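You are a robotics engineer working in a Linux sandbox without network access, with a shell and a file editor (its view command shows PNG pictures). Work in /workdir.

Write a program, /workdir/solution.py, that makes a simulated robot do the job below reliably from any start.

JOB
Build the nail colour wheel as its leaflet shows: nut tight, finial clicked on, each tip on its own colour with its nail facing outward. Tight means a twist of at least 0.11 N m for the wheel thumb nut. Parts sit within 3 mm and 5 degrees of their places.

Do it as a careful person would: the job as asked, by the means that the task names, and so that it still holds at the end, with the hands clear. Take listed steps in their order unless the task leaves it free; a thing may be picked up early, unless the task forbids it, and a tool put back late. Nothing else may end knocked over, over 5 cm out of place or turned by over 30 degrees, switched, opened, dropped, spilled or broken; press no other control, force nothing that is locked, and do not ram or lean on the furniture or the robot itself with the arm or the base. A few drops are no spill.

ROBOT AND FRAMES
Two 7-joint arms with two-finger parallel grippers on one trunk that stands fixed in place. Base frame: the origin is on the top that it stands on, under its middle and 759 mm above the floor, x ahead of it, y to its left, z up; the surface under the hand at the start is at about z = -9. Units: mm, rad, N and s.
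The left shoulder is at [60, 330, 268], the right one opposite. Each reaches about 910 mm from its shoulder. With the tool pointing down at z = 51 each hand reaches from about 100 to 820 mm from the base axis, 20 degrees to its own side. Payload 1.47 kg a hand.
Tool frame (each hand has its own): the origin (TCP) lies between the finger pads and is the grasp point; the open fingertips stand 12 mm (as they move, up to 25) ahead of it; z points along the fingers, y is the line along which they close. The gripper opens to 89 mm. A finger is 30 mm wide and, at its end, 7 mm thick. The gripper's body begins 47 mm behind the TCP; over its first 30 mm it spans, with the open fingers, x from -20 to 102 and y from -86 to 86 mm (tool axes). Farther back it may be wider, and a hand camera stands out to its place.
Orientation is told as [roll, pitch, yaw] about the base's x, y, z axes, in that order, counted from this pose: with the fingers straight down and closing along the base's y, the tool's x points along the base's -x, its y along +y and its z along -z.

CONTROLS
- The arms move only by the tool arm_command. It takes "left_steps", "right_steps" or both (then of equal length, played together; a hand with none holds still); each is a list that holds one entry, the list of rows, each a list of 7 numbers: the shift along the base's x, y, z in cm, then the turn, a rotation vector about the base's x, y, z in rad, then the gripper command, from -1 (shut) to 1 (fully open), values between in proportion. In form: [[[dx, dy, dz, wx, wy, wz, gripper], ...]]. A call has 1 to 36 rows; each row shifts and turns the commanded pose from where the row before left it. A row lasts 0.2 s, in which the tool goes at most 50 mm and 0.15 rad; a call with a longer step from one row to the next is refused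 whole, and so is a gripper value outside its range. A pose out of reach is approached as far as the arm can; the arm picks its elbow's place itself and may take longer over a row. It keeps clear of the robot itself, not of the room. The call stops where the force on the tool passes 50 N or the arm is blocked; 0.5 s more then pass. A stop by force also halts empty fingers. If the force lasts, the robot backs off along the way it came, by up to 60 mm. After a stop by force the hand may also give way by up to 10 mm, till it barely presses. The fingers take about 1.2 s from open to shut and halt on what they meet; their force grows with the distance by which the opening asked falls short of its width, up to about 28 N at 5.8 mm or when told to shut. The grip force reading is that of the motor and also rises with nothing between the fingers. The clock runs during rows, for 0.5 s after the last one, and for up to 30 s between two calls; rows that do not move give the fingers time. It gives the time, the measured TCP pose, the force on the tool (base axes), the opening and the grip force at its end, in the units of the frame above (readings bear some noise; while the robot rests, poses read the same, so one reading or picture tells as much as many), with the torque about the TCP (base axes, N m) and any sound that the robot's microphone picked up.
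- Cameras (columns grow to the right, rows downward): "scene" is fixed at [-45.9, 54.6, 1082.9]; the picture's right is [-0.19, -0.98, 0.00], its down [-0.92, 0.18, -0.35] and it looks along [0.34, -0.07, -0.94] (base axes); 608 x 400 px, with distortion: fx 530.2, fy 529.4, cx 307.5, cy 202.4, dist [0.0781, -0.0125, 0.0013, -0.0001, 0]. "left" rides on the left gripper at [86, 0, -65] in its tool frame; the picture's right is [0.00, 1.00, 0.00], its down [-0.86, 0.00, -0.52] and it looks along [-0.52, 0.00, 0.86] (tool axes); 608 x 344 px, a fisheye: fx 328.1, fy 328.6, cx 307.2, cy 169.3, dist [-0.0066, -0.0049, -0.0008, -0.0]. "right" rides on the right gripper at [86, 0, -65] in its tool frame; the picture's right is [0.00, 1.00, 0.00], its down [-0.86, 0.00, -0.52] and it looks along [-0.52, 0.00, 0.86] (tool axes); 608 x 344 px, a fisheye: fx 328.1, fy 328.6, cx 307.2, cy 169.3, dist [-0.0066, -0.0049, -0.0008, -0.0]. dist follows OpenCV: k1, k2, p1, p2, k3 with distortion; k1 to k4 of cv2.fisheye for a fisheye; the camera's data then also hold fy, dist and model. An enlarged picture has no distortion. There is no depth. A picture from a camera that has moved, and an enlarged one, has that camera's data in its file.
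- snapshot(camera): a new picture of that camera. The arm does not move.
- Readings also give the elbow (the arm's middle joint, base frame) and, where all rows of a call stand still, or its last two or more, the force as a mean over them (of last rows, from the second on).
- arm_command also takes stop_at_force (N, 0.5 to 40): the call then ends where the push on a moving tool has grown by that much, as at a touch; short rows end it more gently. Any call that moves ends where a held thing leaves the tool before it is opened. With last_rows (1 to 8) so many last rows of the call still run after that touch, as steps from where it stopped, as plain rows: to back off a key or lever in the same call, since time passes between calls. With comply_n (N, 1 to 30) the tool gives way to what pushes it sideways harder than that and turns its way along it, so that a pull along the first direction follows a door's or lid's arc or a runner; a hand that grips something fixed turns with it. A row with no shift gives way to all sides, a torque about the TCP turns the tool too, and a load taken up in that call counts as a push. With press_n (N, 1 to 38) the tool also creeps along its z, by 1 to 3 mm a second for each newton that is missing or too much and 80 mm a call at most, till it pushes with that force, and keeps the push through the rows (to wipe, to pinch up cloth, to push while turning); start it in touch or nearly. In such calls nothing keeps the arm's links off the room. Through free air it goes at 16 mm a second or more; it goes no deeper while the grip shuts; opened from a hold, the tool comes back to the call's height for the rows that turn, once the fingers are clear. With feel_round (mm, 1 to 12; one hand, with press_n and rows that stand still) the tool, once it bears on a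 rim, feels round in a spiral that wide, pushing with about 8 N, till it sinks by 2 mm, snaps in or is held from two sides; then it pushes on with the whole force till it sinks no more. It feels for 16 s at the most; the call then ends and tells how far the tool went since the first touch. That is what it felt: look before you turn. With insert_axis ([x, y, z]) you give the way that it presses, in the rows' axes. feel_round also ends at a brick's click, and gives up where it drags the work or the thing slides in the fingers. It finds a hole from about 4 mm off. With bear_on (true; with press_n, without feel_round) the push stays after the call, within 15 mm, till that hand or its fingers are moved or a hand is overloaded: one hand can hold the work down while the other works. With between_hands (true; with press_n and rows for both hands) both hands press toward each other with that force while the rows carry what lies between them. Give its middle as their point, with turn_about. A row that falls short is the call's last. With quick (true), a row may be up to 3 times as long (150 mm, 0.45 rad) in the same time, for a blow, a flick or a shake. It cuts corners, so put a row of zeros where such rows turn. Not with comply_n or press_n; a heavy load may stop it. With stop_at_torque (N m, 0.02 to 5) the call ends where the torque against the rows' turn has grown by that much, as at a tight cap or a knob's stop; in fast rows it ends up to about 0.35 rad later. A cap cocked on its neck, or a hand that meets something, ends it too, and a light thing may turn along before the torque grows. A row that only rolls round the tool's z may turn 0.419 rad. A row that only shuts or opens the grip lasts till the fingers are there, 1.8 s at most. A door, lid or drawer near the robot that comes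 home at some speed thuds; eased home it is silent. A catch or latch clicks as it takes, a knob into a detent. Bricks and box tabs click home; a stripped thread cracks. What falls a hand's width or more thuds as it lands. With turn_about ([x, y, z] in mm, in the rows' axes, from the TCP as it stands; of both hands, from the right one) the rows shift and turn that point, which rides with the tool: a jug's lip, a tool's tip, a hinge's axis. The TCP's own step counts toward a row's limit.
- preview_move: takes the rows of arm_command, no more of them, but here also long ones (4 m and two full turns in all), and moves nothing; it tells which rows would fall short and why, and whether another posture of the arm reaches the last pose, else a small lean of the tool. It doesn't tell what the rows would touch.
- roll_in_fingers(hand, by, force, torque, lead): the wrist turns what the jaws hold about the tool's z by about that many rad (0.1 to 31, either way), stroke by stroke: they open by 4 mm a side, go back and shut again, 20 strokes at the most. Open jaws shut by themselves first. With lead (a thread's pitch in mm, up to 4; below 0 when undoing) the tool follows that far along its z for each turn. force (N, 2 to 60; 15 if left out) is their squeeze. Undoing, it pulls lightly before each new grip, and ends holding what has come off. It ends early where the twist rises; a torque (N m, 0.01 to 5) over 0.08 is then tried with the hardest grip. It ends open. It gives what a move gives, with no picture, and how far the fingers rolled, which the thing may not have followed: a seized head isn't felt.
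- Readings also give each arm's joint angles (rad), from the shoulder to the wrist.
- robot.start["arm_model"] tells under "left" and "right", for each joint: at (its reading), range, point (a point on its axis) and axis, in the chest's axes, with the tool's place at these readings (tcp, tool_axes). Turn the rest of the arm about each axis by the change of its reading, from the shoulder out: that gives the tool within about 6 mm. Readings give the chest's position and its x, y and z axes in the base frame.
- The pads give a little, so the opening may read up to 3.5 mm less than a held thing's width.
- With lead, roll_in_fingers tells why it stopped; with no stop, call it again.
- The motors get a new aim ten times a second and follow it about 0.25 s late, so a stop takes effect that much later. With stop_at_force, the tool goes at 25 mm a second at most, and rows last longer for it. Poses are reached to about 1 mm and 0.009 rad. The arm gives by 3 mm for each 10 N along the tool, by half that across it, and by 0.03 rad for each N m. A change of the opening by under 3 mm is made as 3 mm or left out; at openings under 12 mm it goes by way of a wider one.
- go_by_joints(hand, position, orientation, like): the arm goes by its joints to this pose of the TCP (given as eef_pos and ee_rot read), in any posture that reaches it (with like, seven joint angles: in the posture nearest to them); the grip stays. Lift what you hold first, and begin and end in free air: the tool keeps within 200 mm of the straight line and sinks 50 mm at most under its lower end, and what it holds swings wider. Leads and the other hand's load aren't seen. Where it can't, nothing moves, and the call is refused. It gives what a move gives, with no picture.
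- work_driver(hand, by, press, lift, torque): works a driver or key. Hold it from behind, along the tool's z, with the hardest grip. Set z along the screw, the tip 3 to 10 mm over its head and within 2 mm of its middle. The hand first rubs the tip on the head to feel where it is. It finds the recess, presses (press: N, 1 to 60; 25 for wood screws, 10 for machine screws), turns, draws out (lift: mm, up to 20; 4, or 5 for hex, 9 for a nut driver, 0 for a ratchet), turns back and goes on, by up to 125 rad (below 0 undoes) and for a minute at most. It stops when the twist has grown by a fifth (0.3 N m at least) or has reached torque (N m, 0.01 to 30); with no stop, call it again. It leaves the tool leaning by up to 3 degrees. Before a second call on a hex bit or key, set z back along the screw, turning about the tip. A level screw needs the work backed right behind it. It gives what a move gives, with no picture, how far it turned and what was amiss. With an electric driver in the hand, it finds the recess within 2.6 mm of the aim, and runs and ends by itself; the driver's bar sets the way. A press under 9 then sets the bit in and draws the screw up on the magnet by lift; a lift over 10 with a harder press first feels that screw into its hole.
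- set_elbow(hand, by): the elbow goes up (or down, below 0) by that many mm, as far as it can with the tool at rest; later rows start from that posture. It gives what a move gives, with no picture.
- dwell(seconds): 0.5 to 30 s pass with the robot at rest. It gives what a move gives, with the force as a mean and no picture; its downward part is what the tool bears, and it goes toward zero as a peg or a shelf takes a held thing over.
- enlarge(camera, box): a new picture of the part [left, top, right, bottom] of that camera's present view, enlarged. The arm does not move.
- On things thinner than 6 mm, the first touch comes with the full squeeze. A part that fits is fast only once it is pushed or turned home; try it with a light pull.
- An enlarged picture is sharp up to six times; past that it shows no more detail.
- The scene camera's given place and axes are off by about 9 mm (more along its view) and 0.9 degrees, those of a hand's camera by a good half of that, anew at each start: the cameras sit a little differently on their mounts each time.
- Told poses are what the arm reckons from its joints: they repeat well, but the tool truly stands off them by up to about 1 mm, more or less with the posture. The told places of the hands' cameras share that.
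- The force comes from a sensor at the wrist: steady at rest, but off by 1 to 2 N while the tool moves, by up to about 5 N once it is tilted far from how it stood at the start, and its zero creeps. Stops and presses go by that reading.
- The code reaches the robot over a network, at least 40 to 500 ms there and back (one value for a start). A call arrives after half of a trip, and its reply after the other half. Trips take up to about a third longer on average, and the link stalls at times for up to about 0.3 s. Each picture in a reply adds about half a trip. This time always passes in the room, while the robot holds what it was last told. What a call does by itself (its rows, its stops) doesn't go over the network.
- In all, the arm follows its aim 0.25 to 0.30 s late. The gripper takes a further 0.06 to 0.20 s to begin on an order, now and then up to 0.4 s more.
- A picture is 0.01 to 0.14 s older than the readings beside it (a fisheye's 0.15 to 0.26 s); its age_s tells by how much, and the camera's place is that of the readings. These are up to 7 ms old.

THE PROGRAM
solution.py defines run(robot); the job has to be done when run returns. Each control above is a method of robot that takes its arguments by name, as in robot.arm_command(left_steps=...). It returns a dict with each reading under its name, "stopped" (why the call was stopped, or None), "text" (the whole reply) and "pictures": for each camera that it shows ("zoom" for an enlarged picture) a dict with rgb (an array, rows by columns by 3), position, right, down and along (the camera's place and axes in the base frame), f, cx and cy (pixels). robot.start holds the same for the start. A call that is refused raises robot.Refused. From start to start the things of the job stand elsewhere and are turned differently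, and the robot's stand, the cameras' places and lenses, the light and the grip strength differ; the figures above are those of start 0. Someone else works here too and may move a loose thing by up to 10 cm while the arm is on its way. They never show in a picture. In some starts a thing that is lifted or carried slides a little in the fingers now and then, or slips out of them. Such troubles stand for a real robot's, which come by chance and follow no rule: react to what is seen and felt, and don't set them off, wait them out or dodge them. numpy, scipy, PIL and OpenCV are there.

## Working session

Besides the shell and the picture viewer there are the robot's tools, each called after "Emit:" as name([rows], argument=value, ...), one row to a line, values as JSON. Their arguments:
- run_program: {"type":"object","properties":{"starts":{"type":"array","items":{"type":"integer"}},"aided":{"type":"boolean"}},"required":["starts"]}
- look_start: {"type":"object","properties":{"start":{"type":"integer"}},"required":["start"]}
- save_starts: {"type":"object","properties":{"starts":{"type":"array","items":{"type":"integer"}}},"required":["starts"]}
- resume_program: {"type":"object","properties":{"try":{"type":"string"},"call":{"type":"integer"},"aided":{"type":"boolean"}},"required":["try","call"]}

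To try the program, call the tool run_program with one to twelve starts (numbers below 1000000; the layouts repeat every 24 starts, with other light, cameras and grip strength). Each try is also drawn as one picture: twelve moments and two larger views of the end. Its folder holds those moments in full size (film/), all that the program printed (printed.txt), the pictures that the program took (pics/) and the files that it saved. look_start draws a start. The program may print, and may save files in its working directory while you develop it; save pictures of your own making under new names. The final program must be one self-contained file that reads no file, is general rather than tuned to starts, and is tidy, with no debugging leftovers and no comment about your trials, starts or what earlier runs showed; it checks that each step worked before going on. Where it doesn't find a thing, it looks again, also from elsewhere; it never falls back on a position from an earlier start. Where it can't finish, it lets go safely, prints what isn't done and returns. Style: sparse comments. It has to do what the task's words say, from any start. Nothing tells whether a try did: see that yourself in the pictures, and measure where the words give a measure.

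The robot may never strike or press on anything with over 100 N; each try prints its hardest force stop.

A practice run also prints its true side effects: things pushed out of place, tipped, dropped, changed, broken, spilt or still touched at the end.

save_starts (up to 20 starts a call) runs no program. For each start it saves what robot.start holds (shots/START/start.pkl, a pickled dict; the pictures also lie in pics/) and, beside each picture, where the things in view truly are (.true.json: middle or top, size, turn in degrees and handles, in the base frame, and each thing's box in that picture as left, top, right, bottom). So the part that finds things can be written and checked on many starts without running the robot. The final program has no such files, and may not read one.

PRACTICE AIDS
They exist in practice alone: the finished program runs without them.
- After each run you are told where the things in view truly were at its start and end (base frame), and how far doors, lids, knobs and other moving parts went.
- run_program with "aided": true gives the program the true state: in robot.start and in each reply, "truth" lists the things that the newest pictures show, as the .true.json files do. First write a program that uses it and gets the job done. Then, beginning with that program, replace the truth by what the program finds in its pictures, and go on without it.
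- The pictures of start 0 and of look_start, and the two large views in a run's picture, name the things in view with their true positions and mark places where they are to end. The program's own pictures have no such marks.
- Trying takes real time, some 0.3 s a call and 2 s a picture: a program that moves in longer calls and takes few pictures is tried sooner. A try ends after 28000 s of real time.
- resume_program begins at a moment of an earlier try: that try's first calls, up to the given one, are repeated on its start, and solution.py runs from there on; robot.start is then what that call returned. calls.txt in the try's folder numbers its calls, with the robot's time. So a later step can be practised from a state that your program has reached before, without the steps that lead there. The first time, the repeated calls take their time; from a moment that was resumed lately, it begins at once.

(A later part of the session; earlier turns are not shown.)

```bash
cd /workdir && wc -l dev/src/*.py && cat dev/build.sh dev/ed.py
```

```text
  102 dev/src/00_geometry.py
  111 dev/src/10_shapes.py
  112 dev/src/11_parts.py
  157 dev/src/20_views.py
  292 dev/src/30_fit.py
  195 dev/src/40_arm.py
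  111 dev/src/50_space.py
  240 dev/src/60_eyes.py
  224 dev/src/70_plan.py
  243 dev/src/80_hands.py
  179 dev/src/90_job.py
 1966 total
#!/bin/bash
# build.sh [extra files]: concatenates dev/src/*.py (+ extras) into solution.py
cd /workdir; python3 - "$@" <<'P'
import glob,sys
open('solution.py','w').write('\n\n\n'.join(open(f).read().strip('\n') for f in sorted(glob.glob('dev/src/*.py'))+sys.argv[1:])+'\n')
P
python3 -m py_compile solution.py && wc -l solution.py; rm -rf __pycache__
def sub(name,*pairs):
    import glob
    p=glob.glob(f'/workdir/dev/src/{name}*.py')[0] if name[0].isdigit() else name;s=open(p).read()
    for pr in pairs:
        if len(pr)==2: assert s.count(pr[0])==1,(s.count(pr[0]),pr[0]);s=s.replace(*pr)
        else:
            a=s.index(pr[0]);b=s.index(pr[1],a+1) if pr[1] else len(s);s=s[:a]+pr[2]+s[b:]
    open(p,'w').write(s)
```

```bash
cd /workdir && cat dev/src/00_geometry.py dev/src/10_shapes.py dev/src/11_parts.py
```

```text
"""Builds the nail colour wheel: collar, wheel, nut and finial on the foot, then the ten tips.

Poses are 4x4 matrices in the base frame (mm, rad). A part's origin is the middle of its underside.
"""
import contextlib
import copy
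import functools
import itertools
from collections import namedtuple

import cv2
import numpy as np
from scipy import ndimage
from scipy.spatial import cKDTree
from scipy.spatial.transform import Rotation

X, Y, Z = np.eye(3)


# ---------------------------------------------------------------- geometry

def norm(v):
    return np.linalg.norm(v, axis=-1)


def unit(v):
    return v / np.maximum(norm(v), 1e-9)[..., None]


def dot(a, b):
    return np.einsum('...i,...i->...', a, b)


def wrap(angle):
    return (angle + np.pi) % (2 * np.pi) - np.pi


def ramp(value, low, high):
    return np.clip((value - low) / (high - low), 0, 1)


def around(count):
    return np.arange(count) * 2 * np.pi / count


def grid(*axes):
    return np.stack(np.meshgrid(*axes, indexing='ij'), -1).reshape(-1, len(axes)).astype(float)


def frame(position=(0, 0, 0), axes=np.eye(3)):
    pose = np.eye(4)
    pose[:3, :3], pose[:3, 3] = axes, position
    return pose


def turn(vector):
    return frame(axes=cv2.Rodrigues(np.asarray(vector, float))[0])


def inverse(pose):
    return frame(-pose[:3, 3] @ pose[:3, :3], pose[:3, :3].T)


def place(pose, points):
    return np.asarray(points) @ pose[:3, :3].T + pose[:3, 3]


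def rotation_between(a, b):
    return Rotation.from_matrix(b[:3, :3] @ a[:3, :3].T).as_rotvec()


def blend(a, b, share):
    return frame(a[:3, 3] + (b - a)[:3, 3] * share, (turn(rotation_between(a, b) * share) @ a)[:3, :3])


def is_near(a, b, distance, angle):
    return norm((a - b)[:3, 3]) < distance and norm(rotation_between(a, b)) < angle


def tilt_of(pose):
    return np.arccos(np.clip(pose[2, 2], -1, 1))


def bearing(v):
    return np.arctan2(v[1], v[0])


def segment_distance(points, a, b):
    along = np.clip((points - a) @ (b - a) / ((b - a) @ (b - a)), 0, 1)
    return norm(points - a - along[:, None] * (b - a))


def box_corners(box):
    return grid(*np.transpose(box))


class Trouble(Exception):
    """A step that did not work out."""


class NoWay(Trouble):
    """A move that could not be planned; nothing has moved."""
# ---------------------------------------------------------------- the parts' shapes

DIRECTIONS = 8
WHITE, LACQUER, GOLD, PINK, DARK, GREY = range(DIRECTIONS, DIRECTIONS + 6)


def lathe(profile, sides=36, at=(0, 0, 0)):
    """A stack of rings from (radius, height) pairs."""
    a = around(sides)
    return np.array([np.column_stack([r * np.cos(a), r * np.sin(a), np.full(sides, z)])
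                     for r, z in profile]) + at


def slab(half_x, half_y, heights):
    return np.array([[(half_x, half_y, z), (-half_x, half_y, z), (-half_x, -half_y, z), (half_x, -half_y, z)]
                     for z in heights], float)


class Shape:
    """Edges and painted spots of a thing, for matching it against pictures."""

    def __init__(self, step, profile=None):
        self.step = step
        self.profile = None if profile is None else np.array(profile, float)
        self.blade = None
        self.crease = 0.5
        self.edges = np.zeros((0, 4, 3))
        self.spots = np.zeros((0, 2, 3))
        self.paints = np.zeros(0, int)

    def add_edges(self, starts, ends, normals, other_normals):
        a, b, n, m = (v.reshape(-1, 3) for v in np.broadcast_arrays(starts, ends, normals, other_normals))
        pieces = np.ceil(norm(b - a) / self.step).astype(int)
        k = np.repeat(np.arange(len(a)), pieces)
        share = np.concatenate([(np.arange(count) + 0.5) / max(count, 1) for count in pieces])
        rows = np.stack([a[k] + (b - a)[k] * share[:, None], (b - a)[k] / pieces[k, None], n[k], m[k]], 1)
        self.edges = np.concatenate([self.edges, rows])
        points = self.edges[:, 0]
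        self.middle = Z * (points[:, 2].min() + points[:, 2].max()) / 2
        self.radius = norm(points - self.middle).max()
        self.cloud = points[np.unique(np.round(points / (1.5 * self.step)), axis=0, return_index=True)[1]]

    def add_line(self, points, normal=Z):
        points = np.asarray(points, float)
        self.add_edges(points, np.roll(points, -1, 0), normal, normal)

    def add_spots(self, points, normals, paint):
        rows = np.stack(np.broadcast_arrays(np.asarray(points, float), normals), -2).reshape(-1, 2, 3)
        self.spots = np.concatenate([self.spots, rows])
        self.paints = np.concatenate([self.paints, np.full(len(rows), paint)])

    def add_solid(self, rings, paint=None):
        ahead = np.roll(rings, -1, 1)
        faces = unit(np.cross(ahead[:-1] - rings[1:], ahead[1:] - rings[:-1]))
        cap = np.broadcast_to(Z, rings[:1].shape)
        capped = np.concatenate([-cap, faces, cap])
        self.add_edges(rings, ahead, capped[:-1], capped[1:] * 0.999)
        before = len(self.edges)
        self.add_edges(rings[:-1], rings[1:], np.roll(faces, 1, 1), faces * 0.999)
        if paint:
            self.add_spots(self.edges[before::5, 0], self.edges[before::5, 2], paint)
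            for ring, normal in ((rings[0], -Z), (rings[-1], Z)):
                self.add_spots(0.7 * ring[::3] + 0.3 * ring.mean(0), normal, paint)

    def hidden(self, points, eye):
        if self.profile is None:
            return np.zeros(len(points), bool)
        ray = points[:, None] + unit(eye - points)[:, None] * np.geomspace(1, 2 * self.radius, 20)[:, None]
        wall = np.interp(ray[..., 2], self.profile[:, 1], self.profile[:, 0], left=0, right=0)
        hidden = (np.hypot(ray[..., 0], ray[..., 1]) < wall - 0.25).any(1)
        if self.blade is not None:
            half, rim, spine = (np.interp(ray[..., 2], self.blade[:, 0], column) for column in self.blade.T[1:])
            depth = ray[..., 0] + 0.45 - spine - (rim - spine) * np.minimum((ray[..., 1] / half) ** 2, 1)
            k, j = np.nonzero(depth[:, :-1] * depth[:, 1:] < 0)
            hit = ray[k, j] + (ray[k, j + 1] - ray[k, j]) * (depth[k, j] / (depth[k, j] - depth[k, j + 1]))[:, None]
            hidden[k[abs(hit[:, 1]) < np.interp(hit[:, 2], *self.blade.T[:2], 0, 0) - 0.3]] = True
        return hidden

    def outline(self, pose, eye):
        """Visible edge pieces: their middles, their normals across the sight line, their lengths."""
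        eye = place(inverse(pose), eye)
        points, tangents, first, second = self.edges.transpose(1, 0, 2)
        a, b = dot(first, eye - points) > 0, dot(second, eye - points) > 0
        fold = dot(first, second)
        k = np.flatnonzero((a != b) | (a & ((fold < self.crease) | (fold > 0.9999))))
        k = k[~self.hidden(points[k], eye)]
        across = np.cross(tangents[k], unit(eye - points[k]))
        return place(pose, points[k]), unit(across) @ pose[:3, :3].T, norm(across)

    def patches(self, pose, eye):
        """Visible painted spots: their places, their paints, how squarely they are seen."""
        eye = place(inverse(pose), eye)
        points, normals = self.spots.transpose(1, 0, 2)
        facing = dot(normals, unit(eye - points))
        k = np.flatnonzero(facing > 0.2)
        k = k[~self.hidden(points[k], eye)]
        return place(pose, points[k]), self.paints[k], facing[k]


def turned_shape(profile, paint, bore=0, step=2, sides=36):
    shape = Shape(step, profile)
    shape.add_solid(lathe(profile, sides), paint)
    if bore:
        shape.add_line(lathe([(bore, 0)], 16)[0], -Z)
    return shape


def bored_shape(profile, bore):
    shape = turned_shape(profile, GOLD, bore)
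    shape.add_line(lathe([(bore, profile[-1][1])], 16)[0])
    return shape
TIP_BASE = [(9, 0), (9, 17.8), (6.1, 21)]
# Rows of (height, half width, x of the rims, x of the spine).
NAIL = [(21.1, 6.6, 0.5, 2.6), (26, 7.7, 0.8, 3.0), (31, 7.8, 0.8, 3.5), (36, 7.75, 0.8, 3.5),
        (41, 7.0, 0.65, 3.1), (45.5, 5.2, 0.15, 1.7), (49.5, 1.75, -0.5, 0.0)]


def tip_shape():
    """The nail's outer face looks along x."""
    shape = turned_shape(TIP_BASE, WHITE, 3.2)
    shape.blade, shape.crease = np.array(NAIL), -1
    across = np.linspace(-1, 1, 7)
    faces = np.array([np.column_stack([spine + (rim - spine) * across ** 2, across * half, np.full(7, z)])
                      for z, half, rim, spine in NAIL])
    shape.add_solid(np.concatenate([faces, faces[:, ::-1] - 0.9 * X], 1), LACQUER)
    return shape


def blank_tip_shape():
    """A tip whose turn about its own axis is not known yet."""
    shape = turned_shape(TIP_BASE, WHITE)
    for normal in np.vstack([np.eye(3), -np.eye(3)]):
        shape.add_spots(grid([0], [0], np.linspace(27, 46, 40)), normal, LACQUER)
    shape.middle, shape.radius = 24.75 * Z, 26
    return shape


def wheel_shape():
    shape = Shape(4, [(80, 0), (80, 4.9), (16, 5), (16, 22)])
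    shape.add_solid(lathe([(80, 0), (80, PLATE)], 120))
    shape.add_solid(lathe([(16, PLATE), (16, 22)], 30), WHITE)
    shape.add_line(lathe([(4.3, 22)], 16)[0])
    for spin in around(10):
        arcs = [[(r * np.cos(a), r * np.sin(a), PLATE) for a in np.linspace(-1, 1, n) * way * (np.pi / 10 - 1.5 / r)]
                for r, n, way in ((77.8, 11, 1), (36, 6, -1))]
        shape.add_line(place(turn(Z * spin), np.vstack(arcs)))
        shape.add_spots(place(turn(Z * spin), grid([48, 70], [-8, 8], [PLATE])), Z, LACQUER)
        shape.add_solid(place(turn(Z * spin), lathe([(3.1, 0), (3.1, 9.7), (1.5, 11.7)], 12, (PEG_RING, 0, PLATE))))
    return shape


def board_shape():
    shape = Shape(20)
    shape.add_line(slab(*BOARD[:2], [0])[0])
    shape.add_spots(grid(np.linspace(-360, 360, 13), [-85, 0, 85], [0]), Z, GREY)
    return shape


def leaflet_shape():
    """The card's outline, its frames and its drawings; the origin is the middle of its lower edge."""
    def on_card(points):
        return np.array(points) @ np.array([X, CARD_UP])

    shape, front = Shape(15), np.cross(X, CARD_UP)
    for normal in (front, -front):
        shape.add_line(on_card([(-210, 0), (210, 0), (210, 304), (-210, 304)]), normal)
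    for x, low, high in ((201, 5.5, 272), (67, 5.5, 272), (201, 94.5, 184)):
        shape.add_line(on_card([(-x, low), (x, low), (x, high), (-x, high)]), front)
    for x, v, width, height in ((135, 231, 22, 12), (135, 44, 24, 24), (0, 44, 28, 20), (-135, 207, 18, 10)):
        shape.add_spots(on_card([(x + width * np.cos(a), v + height * np.sin(a)) for a in around(6)]), front, LACQUER)
    shape.add_spots(on_card(grid([-190, -78, -55, 55, 80, 190], [30, 160, 215, 245])), front, WHITE)
    shape.cloud = np.vstack([on_card(grid(np.arange(-210, 211, 14), np.arange(0, 305, 12.5))),
                             on_card(grid(np.arange(-210, 211, 5), [2, 8])),
                             grid([-127, 127], [90, 135, 180], np.arange(0, 240, 30))])
    return shape


PLATE, PEG_RING, PEG_HEIGHT, POST_HEIGHT = 5.0, 64.0, 11.7, 94.0
BOARD = np.array([380.0, 100.0, 8.0])
CARD_UP = unit(np.array([0, 0.489, 0.872]))
SHAPES = {
    'foot': turned_shape([(60, 0), (60, 11.2), (56.2, 15), (4, 16), (4, 67), (3, 67.1), (3, 93), (2.1, 94)],
                         DARK, step=4, sides=60),
    'collar': bored_shape([(12, 0), (12, 30)], 4.3),
    'wheel': wheel_shape(),
    'nut': bored_shape([(7.5, 0), (7.5, 4.8), (12.75, 4.9), (12.75, 15)], 3.4),
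    'finial': turned_shape([(9, 0), (9, 11.7), (12.6, 19.7), (12.1, 22.4), (8.8, 30.2), (6.5, 32)], PINK, 3.4),
    'post': turned_shape([(3, 84), (3, 93), (2.1, 94)], None, step=0.7),
    'tip': tip_shape(),
    'blank tip': blank_tip_shape(),
    'board': board_shape(),
    'leaflet': leaflet_shape(),
}
SMALL = {'collar': GOLD, 'nut': GOLD, 'finial': PINK, 'tip': LACQUER}
# The wheel's colours, counterclockwise from above, as shares of white.
SHADES = {'yellow': (1.09, 0.97, 0.30), 'green': (0.35, 0.69, 0.44), 'teal': (0.29, 0.78, 0.79),
          'blue': (0.30, 0.45, 0.84), 'purple': (0.53, 0.34, 0.73), 'pink': (1.08, 0.70, 0.85),
          'brown': (0.48, 0.35, 0.30), 'black': (0.27, 0.27, 0.28), 'red': (0.82, 0.25, 0.27),
          'orange': (1.07, 0.55, 0.31)}
LEAFLET_ORDER = ('foot', 'collar', 'wheel', 'nut', 'finial', 'teal', 'green', 'yellow', 'orange', 'red',
                 'black', 'brown', 'pink', 'purple', 'blue')


class Part:
    def __init__(self, name, pose):
        self.name, self.pose = name, pose
        self.kind = 'tip' if name in SHADES else name
        self.shape = SHAPES[self.kind]

    @property
    def middle(self):
        return place(self.pose, self.shape.middle)

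    @property
    def cloud(self):
        return place(self.pose, self.shape.cloud)

    def solids(self):
        """Its convex pieces."""
        if self.kind not in ('foot', 'wheel'):
            return [self.cloud]
        wide = norm(self.shape.cloud[:, :2]) > 20
        return [self.cloud[wide], self.cloud[~wide]]
```

```bash
cd /workdir && cat dev/src/20_views.py dev/src/30_fit.py
```

```text
# ---------------------------------------------------------------- pictures

class Camera:
    """What has been learnt about a hand camera: its mounting error and its colour cast."""

    def __init__(self):
        self.error = np.zeros(6)
        self.gain = np.ones(3)

    def correction(self):
        return frame(self.error[:3]) @ turn(self.error[3:])


class View:
    def __init__(self, picture, camera, fingers=()):
        self.rgb = np.asarray(picture['rgb'], np.uint8)
        self.camera = camera
        axes = np.column_stack([picture[name] for name in ('right', 'down', 'along')])
        self.told = frame(picture['position'], axes)
        self.f = float(picture['f'])
        self.centre = np.array([picture['cx'], picture['cy']], float)
        self.open = np.ones(self.rgb.shape[:2], np.uint8)
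        for corners in fingers:
            self.cover(corners)

    @property
    def pose(self):
        return self.told @ self.camera.correction()

    @property
    def eye(self):
        return self.pose[:3, 3]

    def project(self, points):
        q = place(inverse(self.pose), points)
        return q[..., :2] / np.maximum(q[..., 2:], 10) * self.f + self.centre

    def rays(self, pixels):
        return unit(np.column_stack([(pixels - self.centre) / self.f, np.ones(len(pixels))]))

    def pixel_size(self, point):
        return place(inverse(self.pose), point)[2] / self.f

    def cover(self, corners):
        """Leaves out what the hull of these points hides."""
        hull = cv2.convexHull(self.project(corners).astype(np.int32))
        cv2.fillConvexPoly(self.open, hull, 0)

    def without(self, solids):
        other = copy.copy(self)
        other.open = self.open.copy()
        for corners in solids:
            other.cover(corners + unit(corners - corners.mean(0)))
        return other

    def shows(self, points):
        return sample(self.open, self.project(points), cv2.INTER_NEAREST) > 0

    def colours(self):
        return self.rgb * self.camera.gain.astype(np.float32)

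    def reduced(self, scale, pixels=None):
        """A copy of the picture, or of the part that holds the given pixels, at a coarser scale."""
        size = np.array(self.open.shape[::-1])
        low, high = (0 * size, size) if pixels is None else np.clip([pixels.min(0), pixels.max(0)], 0, size)
        scale = min(scale, 1)
        shape = tuple(np.maximum((high - low) * scale, 4).astype(int))
        warp = np.column_stack([np.eye(2), -low]) * scale
        small = copy.copy(self)
        small.rgb = cv2.warpAffine(cv2.GaussianBlur(self.rgb, (0, 0), 0.4 / scale), warp, shape)
        small.open = cv2.warpAffine(self.open, warp, shape, flags=cv2.INTER_NEAREST)
        small.f, small.centre = self.f * scale, (self.centre - low) * scale
        return small


def sample(image, pixels, mode=cv2.INTER_LINEAR):
    spots = np.asarray(pixels, np.float32)
    if not spots.size:
        return np.zeros(spots.shape[:-1] + image.shape[2:], image.dtype)
    shaped = spots.reshape(-1, *spots.shape[-2:]) if spots.ndim > 1 else spots[None, None]
    return cv2.remap(image, shaped, None, mode).reshape(spots.shape[:-1] + image.shape[2:])


def top_view(views, height, size=3.0):
    """The table as if seen from far above, pieced together from many pictures."""
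    x, y = np.arange(-350, 1050, size), np.arange(1200, -1200, -size)
    points = grid(y, x, [height])[:, [1, 0, 2]].reshape(len(y), len(x), 3)
    total, weights = np.zeros(points.shape, np.float32), np.full(points.shape[:2], 1e-9, np.float32)
    for view in views:
        colours, pixels = cv2.GaussianBlur(view.colours(), (0, 0), 1.2), view.project(points)
        weight = sample(cv2.blur(view.open * 1.0, (61, 61), borderType=cv2.BORDER_CONSTANT) ** 8 * view.open, pixels)
        total += sample(colours, pixels) * (200 / np.percentile(colours, 90) * weight)[..., None]
        weights += weight
    picture = dict(rgb=np.clip(total / weights[..., None], 0, 255), position=(x[0], y[0], height + 1e5),
                   right=X, down=-Y, along=-Z, f=1e5 / size, cx=0, cy=0)
    top = View(picture, Camera())
    top.open = cv2.erode((weights > 1e-3).astype(np.uint8), np.ones((5, 5)))
    return top


MOUNT_SPREAD = np.array([4, 4, 6, 0.008, 0.008, 0.008])


def matched_rays(views):
    """Features seen twice, as rows of (view, other view, ray, other ray)."""
    sift = cv2.SIFT_create(1000, contrastThreshold=0.008, sigma=2.0, enable_precise_upscale=True)
    found = []
    for view in views:
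        keys, marks = sift.detectAndCompute(cv2.cvtColor(view.rgb, cv2.COLOR_RGB2GRAY), view.open)
        found.append((view.rays(np.reshape([key.pt for key in keys], (-1, 2))), marks))
    rows = []
    for i, j in itertools.combinations(range(len(views)), 2):
        if min(len(found[i][0]), len(found[j][0])) > 10 and 50 < norm(views[i].eye - views[j].eye) < 420:
            pairs = cv2.BFMatcher().knnMatch(found[i][1], found[j][1], k=2)
            good = [a for a, b in pairs if a.distance < 0.7 * b.distance]
            if len(good) >= 12:
                rows += [(i, j, *found[i][0][m.queryIdx], *found[j][0][m.trainIdx]) for m in good]
    return np.reshape(rows, (-1, 8))


def crossings(views, rows):
    """Where each pair of rays comes closest, and the angle by which they miss."""
    poses = np.array([view.pose for view in views])
    first, second = poses[rows[:, 0].astype(int)], poses[rows[:, 1].astype(int)]
    a = np.einsum('nij,nj->ni', first[:, :3, :3], rows[:, 2:5])
    b = np.einsum('nij,nj->ni', second[:, :3, :3], rows[:, 5:8])
    base, across = second[:, :3, 3] - first[:, :3, 3], np.cross(a, b)
    depth = dot(np.cross(base, b), across) / np.maximum(dot(across, across), 1e-9)
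    return first[:, :3, 3] + a * depth[:, None], dot(base, unit(across)) / np.maximum(depth, 1)


def calibrate_on_scene(views, cameras):
    """Corrects the cameras so that their pictures agree; returns the scene points found."""
    for camera in cameras:
        pixels = np.vstack([v.rgb[::8, ::8].reshape(-1, 3) for v in views if v.camera is camera])
        pixels = pixels[(pixels.min(1) > 110) & (pixels.max(1) < 245)]
        camera.gain = 1 / np.median(pixels / pixels.mean(1, keepdims=True), axis=0)
    rows = matched_rays(views)
    points, miss = crossings(views, rows)
    off_robot = np.hypot(points[:, 0] - SHOULDER[0], abs(points[:, 1]) - SHOULDER[1]) > 90
    rows = rows[(abs(miss) < 0.04) & (points[:, 2] > -60) & (points[:, 2] < 290) & off_robot]
    prior = np.tile(MOUNT_SPREAD, len(cameras)) ** -2.0
    for scale in np.geomspace(0.02, 0.001, 14):
        miss = crossings(views, rows)[1]
        slopes = []
        for camera, k in itertools.product(cameras, range(6)):
            camera.error[k] += 1e-4
            slopes.append((crossings(views, rows)[1] - miss) / 1e-4)
            camera.error[k] -= 1e-4
        weighted = np.array(slopes) / (scale ** 2 + miss ** 2) / 10
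        errors = np.concatenate([camera.error for camera in cameras])
        errors -= np.linalg.solve(weighted @ np.transpose(slopes) + np.diag(prior),
                                  weighted @ miss + prior * errors)
        for camera, error in zip(cameras, errors.reshape(-1, 6)):
            camera.error = error
    points, miss = crossings(views, rows)
    return points[abs(miss) < 0.002]
# ---------------------------------------------------------------- fitting shapes to pictures

Fit = namedtuple('Fit', 'score pose')
FREE = (5, 5, 5, 0.3, 0.3, 0.3)
LEVEL = (5, 5, 5, 1e-4, 1e-4, 0.3)
NEUTRAL = 0.3


def slopes(image, sigma):
    smooth = cv2.GaussianBlur(image, (0, 0), sigma) * np.float32(sigma)
    return [cv2.Sobel(smooth, -1, *order, scale=1 / 8) for order in ((1, 0), (0, 1))]


@functools.lru_cache(maxsize=7)
def slopes_of(view, sigma):
    return slopes(view.colours(), sigma)


def edges_near(view, points, normals, reach, sigma):
    """Picture edges across each outline point: their offsets (mm) and how clear they are (0 to 1)."""
    pixels = view.project(points)
    across = view.project(points + normals) - pixels
    scale, across = norm(across), unit(across)
    half = int(reach * scale.mean()) + 4
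    steps = np.arange(-half, half + 1)
    strip = pixels[:, None] + across[:, None] * steps[:, None]
    gx, gy = (sample(image, strip) for image in slopes_of(view, sigma))
    nx, ny = across.T[:, :, None, None]
    rise, drift = norm(gx * nx + gy * ny), norm(gy * nx - gx * ny)
    before, after = np.roll(rise, 1, 1), np.roll(rise, -1, 1)
    peaks = (rise > before) & (rise >= after) & (abs(steps) < half) & (sample(view.open, strip) > 0)
    crest = np.maximum(rise - ndimage.grey_opening(rise, (1, 13)) - 1.5 * drift, 0) * peaks
    offsets = steps + 0.5 * (after - before) / np.maximum(2 * rise - before - after, 1e-3) * peaks
    return offsets / scale[:, None], crest / (crest + 3.0)


def refine(shape, pose, views, reach=2.0, spread=FREE, camera=None):
    """Pulls the outline onto the pictures' edges; the score is the share of it that they bear out.

    The spread says how far the pose may stray. Each picture may shift a little, as the arm's own
    reckoning does; a camera that is given has its mounting error adjusted as well.
    """
    mount = MOUNT_SPREAD / 5 if camera else np.full(6, 1e-6)
    prior = np.concatenate([spread, mount, np.full(2 * len(views), 0.2)]) ** -2.0
    sigmas = [round(np.clip(0.22 / view.pixel_size(place(pose, shape.middle)), 0.9, 2.2), 1) for view in views]
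    moved, strips = np.zeros(len(prior)), []
    for slack in [*np.geomspace(reach, 0.25, 6), 0.25]:
        middle, strips = place(pose, shape.middle), []
        for k, view, sigma in zip(range(12, len(prior), 2), views, sigmas):
            axes, eye = view.pose[:3, :3], view.eye
            points, normals, lengths = shape.outline(frame(axes[:, :2] @ moved[k:k + 2]) @ pose, eye)
            shown = view.shows(points)
            if shown.any():
                points, normals = points[shown], normals[shown]
                width = np.hypot(slack, 0.7 * view.pixel_size(middle))
                gains = np.zeros((len(points), len(prior)))
                gains[:, :12] = np.hstack([normals, np.cross(points - middle, normals),
                                           -normals @ axes, -np.cross(points - eye, normals) @ axes])
                gains[:, k:k + 2] = normals @ axes[:, :2]
                strips.append((gains, lengths[shown], width, *edges_near(view, points, normals, 2.5 * width, sigma)))
        step = np.zeros(len(prior))
        for _ in range(4):
            stiffness, pull = np.diag(prior), -prior * moved
            for gains, lengths, width, offsets, clear in strips:
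                votes = clear ** 2 * np.exp(-0.5 * ((offsets - (gains @ step)[:, None]) / width) ** 2)
                weight = lengths / (votes.sum(1) + 0.15) / (4 * width ** 2)
                stiffness = stiffness + (gains.T * weight * votes.sum(1)) @ gains
                pull = pull + gains.T @ (weight * dot(votes, offsets))
            step = np.linalg.solve(stiffness, pull)
        moved += step
        pose = frame(middle + step[:3]) @ turn(step[3:6]) @ frame(-middle) @ pose
        if camera:
            camera.error = camera.error + step[6:12]
    found = sum(lengths @ (clear * np.exp(-0.5 * (offsets / width) ** 2)).max(1)
                for _, lengths, width, offsets, clear in strips)
    return Fit(found / (sum(strip[1].sum() for strip in strips) + shape.radius), pose)


def best(fits):
    return max(fits, key=lambda fit: fit.score)


def paint_maps(view):
    """How well each pixel goes with each paint, in the order of the paints' numbers."""
    hue, saturation, value = cv2.split(cv2.cvtColor(cv2.GaussianBlur(view.colours(), (0, 0), 0.7), cv2.COLOR_RGB2HSV))
    saturation *= value / (value + 12)
    light = value / np.median(value[view.open > 0] if view.open.any() else value)
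    coloured, dark = ramp(saturation, 0.14, 0.28), ramp(light, 0.8, 0.45)
    return [(1 - coloured) * ramp(light, 0.6, 1.0), np.maximum(coloured, dark),
            ramp(saturation, 0.25, 0.45) * ramp(abs(hue - 42), 28, 16), coloured * ramp(abs(hue - 330), 30, 18),
            (1 - coloured) * ramp(light, 0.8, 0.25), (1 - coloured) * ramp(abs(light - 0.63), 0.25, 0.12)]


def cue_maps(view, slack):
    """Edge maps by direction, then the paint maps; neutral where the picture shows nothing."""
    gx, gy = slopes(view.colours(), 0.8)
    maps = []
    for angle in around(2 * DIRECTIONS)[:DIRECTIONS]:
        c, s = np.float32(np.cos(angle)), np.float32(np.sin(angle))
        rise = norm(gx * c + gy * s)
        rise = np.maximum(rise - 0.8 * norm(gy * c - gx * s) - 0.7 * cv2.blur(rise, (5, 5)), 0)
        maps.append(cv2.dilate(rise / (rise + 2), disc(slack)))
    maps = (np.array(maps + paint_maps(view), np.float32) - NEUTRAL) * view.open + NEUTRAL
    return np.pad(maps, ((0, 0), (1, 1), (1, 1)), constant_values=NEUTRAL)


def spread_over(weights, count):
    return np.searchsorted(np.cumsum(weights), (np.arange(count) + 0.5) / count * weights.sum())[:len(weights) * count]


def cue_scores(view, layers, layer, points, shifts):
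    """The mean of the cues at these points in the camera's frame, for each shift."""
    x, y, z = points.T[:, None] + shifts.T[:, :, None]
    z = np.float32(view.f) / np.maximum(z, 10)
    column, row = (np.clip(v * z + np.float32(c + 1.5), 0, limit - 1).astype(np.int32)
                   for v, c, limit in zip((x, y), view.centre, layers.shape[:0:-1]))
    return layers.ravel().take((layer * layers.shape[1] + row) * layers.shape[2] + column).mean(1)


def search(shape, views, turns, spots, size, keep=1, cues=40, slack=1):
    """Tries the shape's middle at all the spots in all the turns, at `size` mm a pixel."""
    centre = spots.mean(0)
    bounds = box_corners([spots.min(0) - shape.radius - 12, spots.max(0) + shape.radius + 12])
    views = [view.reduced(view.pixel_size(centre) / size, view.project(bounds))
             for view in views if view.pixel_size(centre) > 0.02]
    maps, fits = [cue_maps(view, slack) for view in views], []
    for rotation in turns:
        pose, scores = frame(centre) @ rotation @ frame(-shape.middle), np.zeros(len(spots))
        for view, layers in zip(views, maps):
            axes, eye = view.pose[:3, :3], view.eye
            points, normals, lengths = shape.outline(pose, eye)
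            k = spread_over(lengths, cues)
            across = view.project(points[k] + normals[k]) - view.project(points[k])
            painted, paints, facing = shape.patches(pose, eye)
            j = spread_over(facing, cues // 2)
            layer = np.concatenate([np.round(bearing(across.T) / np.pi * DIRECTIONS).astype(int) % DIRECTIONS, paints[j]])
            near = ((np.vstack([points[k], painted[j]]) - eye) @ axes).astype(np.float32)
            shifts = ((spots - centre) @ axes).astype(np.float32)
            scores += np.concatenate([cue_scores(view, layers, layer, near, some)
                                      for some in np.array_split(shifts, len(spots) // 2000 + 1)]) / len(views)
        fits.append(Fit(scores.max(), frame(spots[scores.argmax()] - centre) @ pose))
    return sorted(fits, key=lambda fit: -fit.score)[:keep]


def block(centre, reach, step):
    """Spots on a lattice round a centre."""
    return centre + grid(*(np.arange(-(r // step), r // step + 1) * step for r in np.broadcast_to(reach, 3)))


def spins(count, span=2 * np.pi, start=np.eye(4)):
    return [frame(axes=start[:3, :3]) @ turn(Z * span * ((k + 0.5) / count - 0.5)) for k in range(count)]


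def leanings(degrees, count):
    """Turns that tilt the axis by each of these angles, toward up to `count` sides."""
    return [turn(Z * side) @ turn(Y * tilt) for tilt in np.radians(degrees)
            for side in around(max(1, round(count * np.sin(tilt))))]


def likely_kinds(views, point):
    """The small parts whose colours show near a point."""
    spots = block(point, 15, 3)
    views = [view.reduced(view.pixel_size(point), view.project(block(point, 40, 40))) for view in views]
    shares = np.mean([[sample(layer, view.project(spots)).mean() for layer in paint_maps(view)] for view in views], 0)
    return [kind for kind, paint in SMALL.items() if shares[paint - DIRECTIONS] > (0.01 if kind == 'tip' else 0.1)]


def spun(pose, views, keep):
    """The likeliest turns of a tip about its own axis."""
    shape = SHAPES['tip']
    return search(shape, views, spins(14, start=pose), block(place(pose, shape.middle), 3.6, 1.2), 1.0, keep)


def rough_fit(kind, views, point):
    shape = SHAPES['blank tip' if kind == 'tip' else kind]
    spots = block(point, (12, 12, 12), 2.4)
    fits = [search(shape, views, leanings([tilt], 20), spots, 1.8, cues=24)[0] for tilt in (0, 80 if kind == 'finial' else 90)]
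    if kind == 'tip':
        fits = [spun(fit.pose, views, 1)[0] for fit in fits]
    fit = best(refine(SHAPES[kind], fit.pose, views, 1.5) for fit in fits)
    return Fit(fit.score * ramp(paint_share(SHAPES[kind], fit.pose, views), 0, 0.8), fit.pose)


def close_fit(kind, views, point, reach=10):
    """The best pose of a small part whose middle lies within reach of the point."""
    shape = SHAPES['blank tip' if kind == 'tip' else kind]
    turns = leanings([0, 25, 50, 70, 90, 110] + ([135, 180] if kind in ('nut', 'finial') else []), 24)
    poses = [fit.pose for fit in search(shape, views, turns, block(point, reach, 2.5), 1.5, keep=4, cues=30)]
    poses += [search(shape, views, [rotation], block(point, reach, 1.5), 1.0)[0].pose
              for rotation in (turns[0], turns[-1])]
    if kind == 'nut':
        poses += [pose @ frame(19.9 * Z) @ turn(X * np.pi) for pose in poses]
    if kind == 'tip':
        poses = [fit.pose for pose in poses for fit in spun(pose, views, 2)]
    pose = best(refine(SHAPES[kind], pose, views, 1.5) for pose in poses).pose
    if kind == 'collar' and tilt_of(pose) > 1.7:
        pose = pose @ frame(2 * shape.middle) @ turn(X * np.pi)
    return polished(kind, pose, views)


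def levelled(shape, pose):
    return frame(place(pose, shape.middle)) @ turn(Z * bearing(pose[:3, 0])) @ frame(-shape.middle)


def polished(kind, pose, views):
    """Refines a pose; a tip is also tried turned a little and turned round."""
    shape = SHAPES[kind]
    spin = (0, -0.3, 0.3, np.pi - 0.25, np.pi, np.pi + 0.25) if kind == 'tip' else (0,)
    pose = best(refine(shape, pose @ turn(Z * angle), views, 1.2) for angle in spin).pose
    if tilt_of(pose) < 0.03:
        return refine(shape, levelled(shape, pose), views, 0.5, LEVEL)
    return refine(shape, pose, views, 0.5)


def large_fit(kind, views, point, reach, overview=None):
    """The best pose of the foot or the wheel; the wheel's x axis runs through its first colour."""
    shape = SHAPES[kind]
    turns = spins(4, np.pi / 5) if kind == 'wheel' else spins(1)
    pose = search(shape, overview or views, turns, block(point, reach, 4.5), 4.5 if overview else 2.5, cues=60, slack=1 if overview else 3)[0].pose
    score, pose = refine(shape, refine(shape, pose, views, 5).pose, views)
    if kind == 'wheel':
        pose = min((pose @ turn(Z * spin) for spin in around(10)), key=lambda p: wheel_misfit(p, views))
    return Fit(score, pose)


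def paint_share(shape, pose, views):
    """How well the colours go with the shape's paints, by the paint that goes worst."""
    shares = {}
    for view in views:
        points, paints, _ = shape.patches(pose, view.eye)
        view = view.reduced(2 * view.pixel_size(pose[:3, 3]), view.project(block(pose[:3, 3], 3 * shape.radius, 3 * shape.radius)))
        shown, maps = view.shows(points), paint_maps(view)
        for paint in set(paints[shown]):
            shares.setdefault(paint, []).extend(sample(maps[paint - DIRECTIONS], view.project(points[shown & (paints == paint)])))
    return min((np.mean(values) for values in shares.values()), default=0.0)


def colour_at(views, points):
    pixels = [sample(view.rgb, view.project(points))[view.shows(points)] * view.camera.gain for view in views]
    return np.median(np.vstack(pixels), axis=0) if any(map(len, pixels)) else None


def shade_misfit(colour, shade):
    """How badly a colour goes with a shade, whatever the light and the gloss on it."""
    paint = np.array(SHADES[shade])
    scatter = 0.015 ** 2 * np.eye(3) + 0.25 ** 2 * np.outer(paint, paint) + 0.12 ** 2
    miss = colour - 0.75 * paint - 0.08
    return np.log1p(miss @ np.linalg.solve(scatter, miss) / 4)


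def wheel_misfit(pose, views):
    white = colour_at(views, place(pose, lathe([(27, PLATE)])[0]))
    colours = [colour_at(views, place(pose @ turn(Z * spin), grid([44, 52, 73], [-8, 0, 8], [PLATE])))
               for spin in around(10)]
    if white is None or all(colour is None for colour in colours):
        return np.inf
    return np.mean([shade_misfit(colour / white, shade) for colour, shade in zip(colours, SHADES) if colour is not None])


def shade_misfits(pose, views):
    """How badly a tip's nail goes with each shade, judged against its white base."""
    misfits, total = np.zeros(len(SHADES)), 1e-9
    for view in views:
        points, paints, facing = SHAPES['tip'].patches(pose, view.eye)
        nail, base = (colour_at([view], points[paints == paint]) for paint in (LACQUER, WHITE))
        if nail is not None and base is not None:
            weight = facing[(paints == LACQUER) & view.shows(points)].sum()
            misfits += weight * np.array([shade_misfit(nail / base, shade) for shade in SHADES])
            total += weight
    return dict(zip(SHADES, misfits / total))


def widely_coloured(view, scale):
    colours = view.colours()
    chroma = np.ptp(colours, axis=2) / (colours.max(2) + 12) > 0.2
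    return cv2.morphologyEx(chroma.astype(np.uint8), cv2.MORPH_OPEN, disc(36 / scale))


def standing_out(view, height):
    """How much each pixel differs from its wider surroundings; large coloured things are left out."""
    colours = view.colours()
    scale = (view.eye[2] - height) / view.f
    view.open &= 1 - cv2.dilate(widely_coloured(view, scale), disc(30 / scale))
    behind = cv2.medianBlur(view.rgb, int(35 / scale) * 2 + 1) * view.camera.gain
    change = (colours - behind) / (behind.mean(2, keepdims=True) + 20)
    change = abs(change.mean(2)) + 2 * np.ptp(change, axis=2)
    change = cv2.morphologyEx(change.astype(np.float32), cv2.MORPH_OPEN, disc(5 / scale))
    return cv2.GaussianBlur(ramp(change, 0.1, 0.45), (0, 0), 3.5 / scale)


def disc(diameter):
    return cv2.getStructuringElement(cv2.MORPH_ELLIPSE, (int(diameter / 2) * 2 + 1,) * 2)
```

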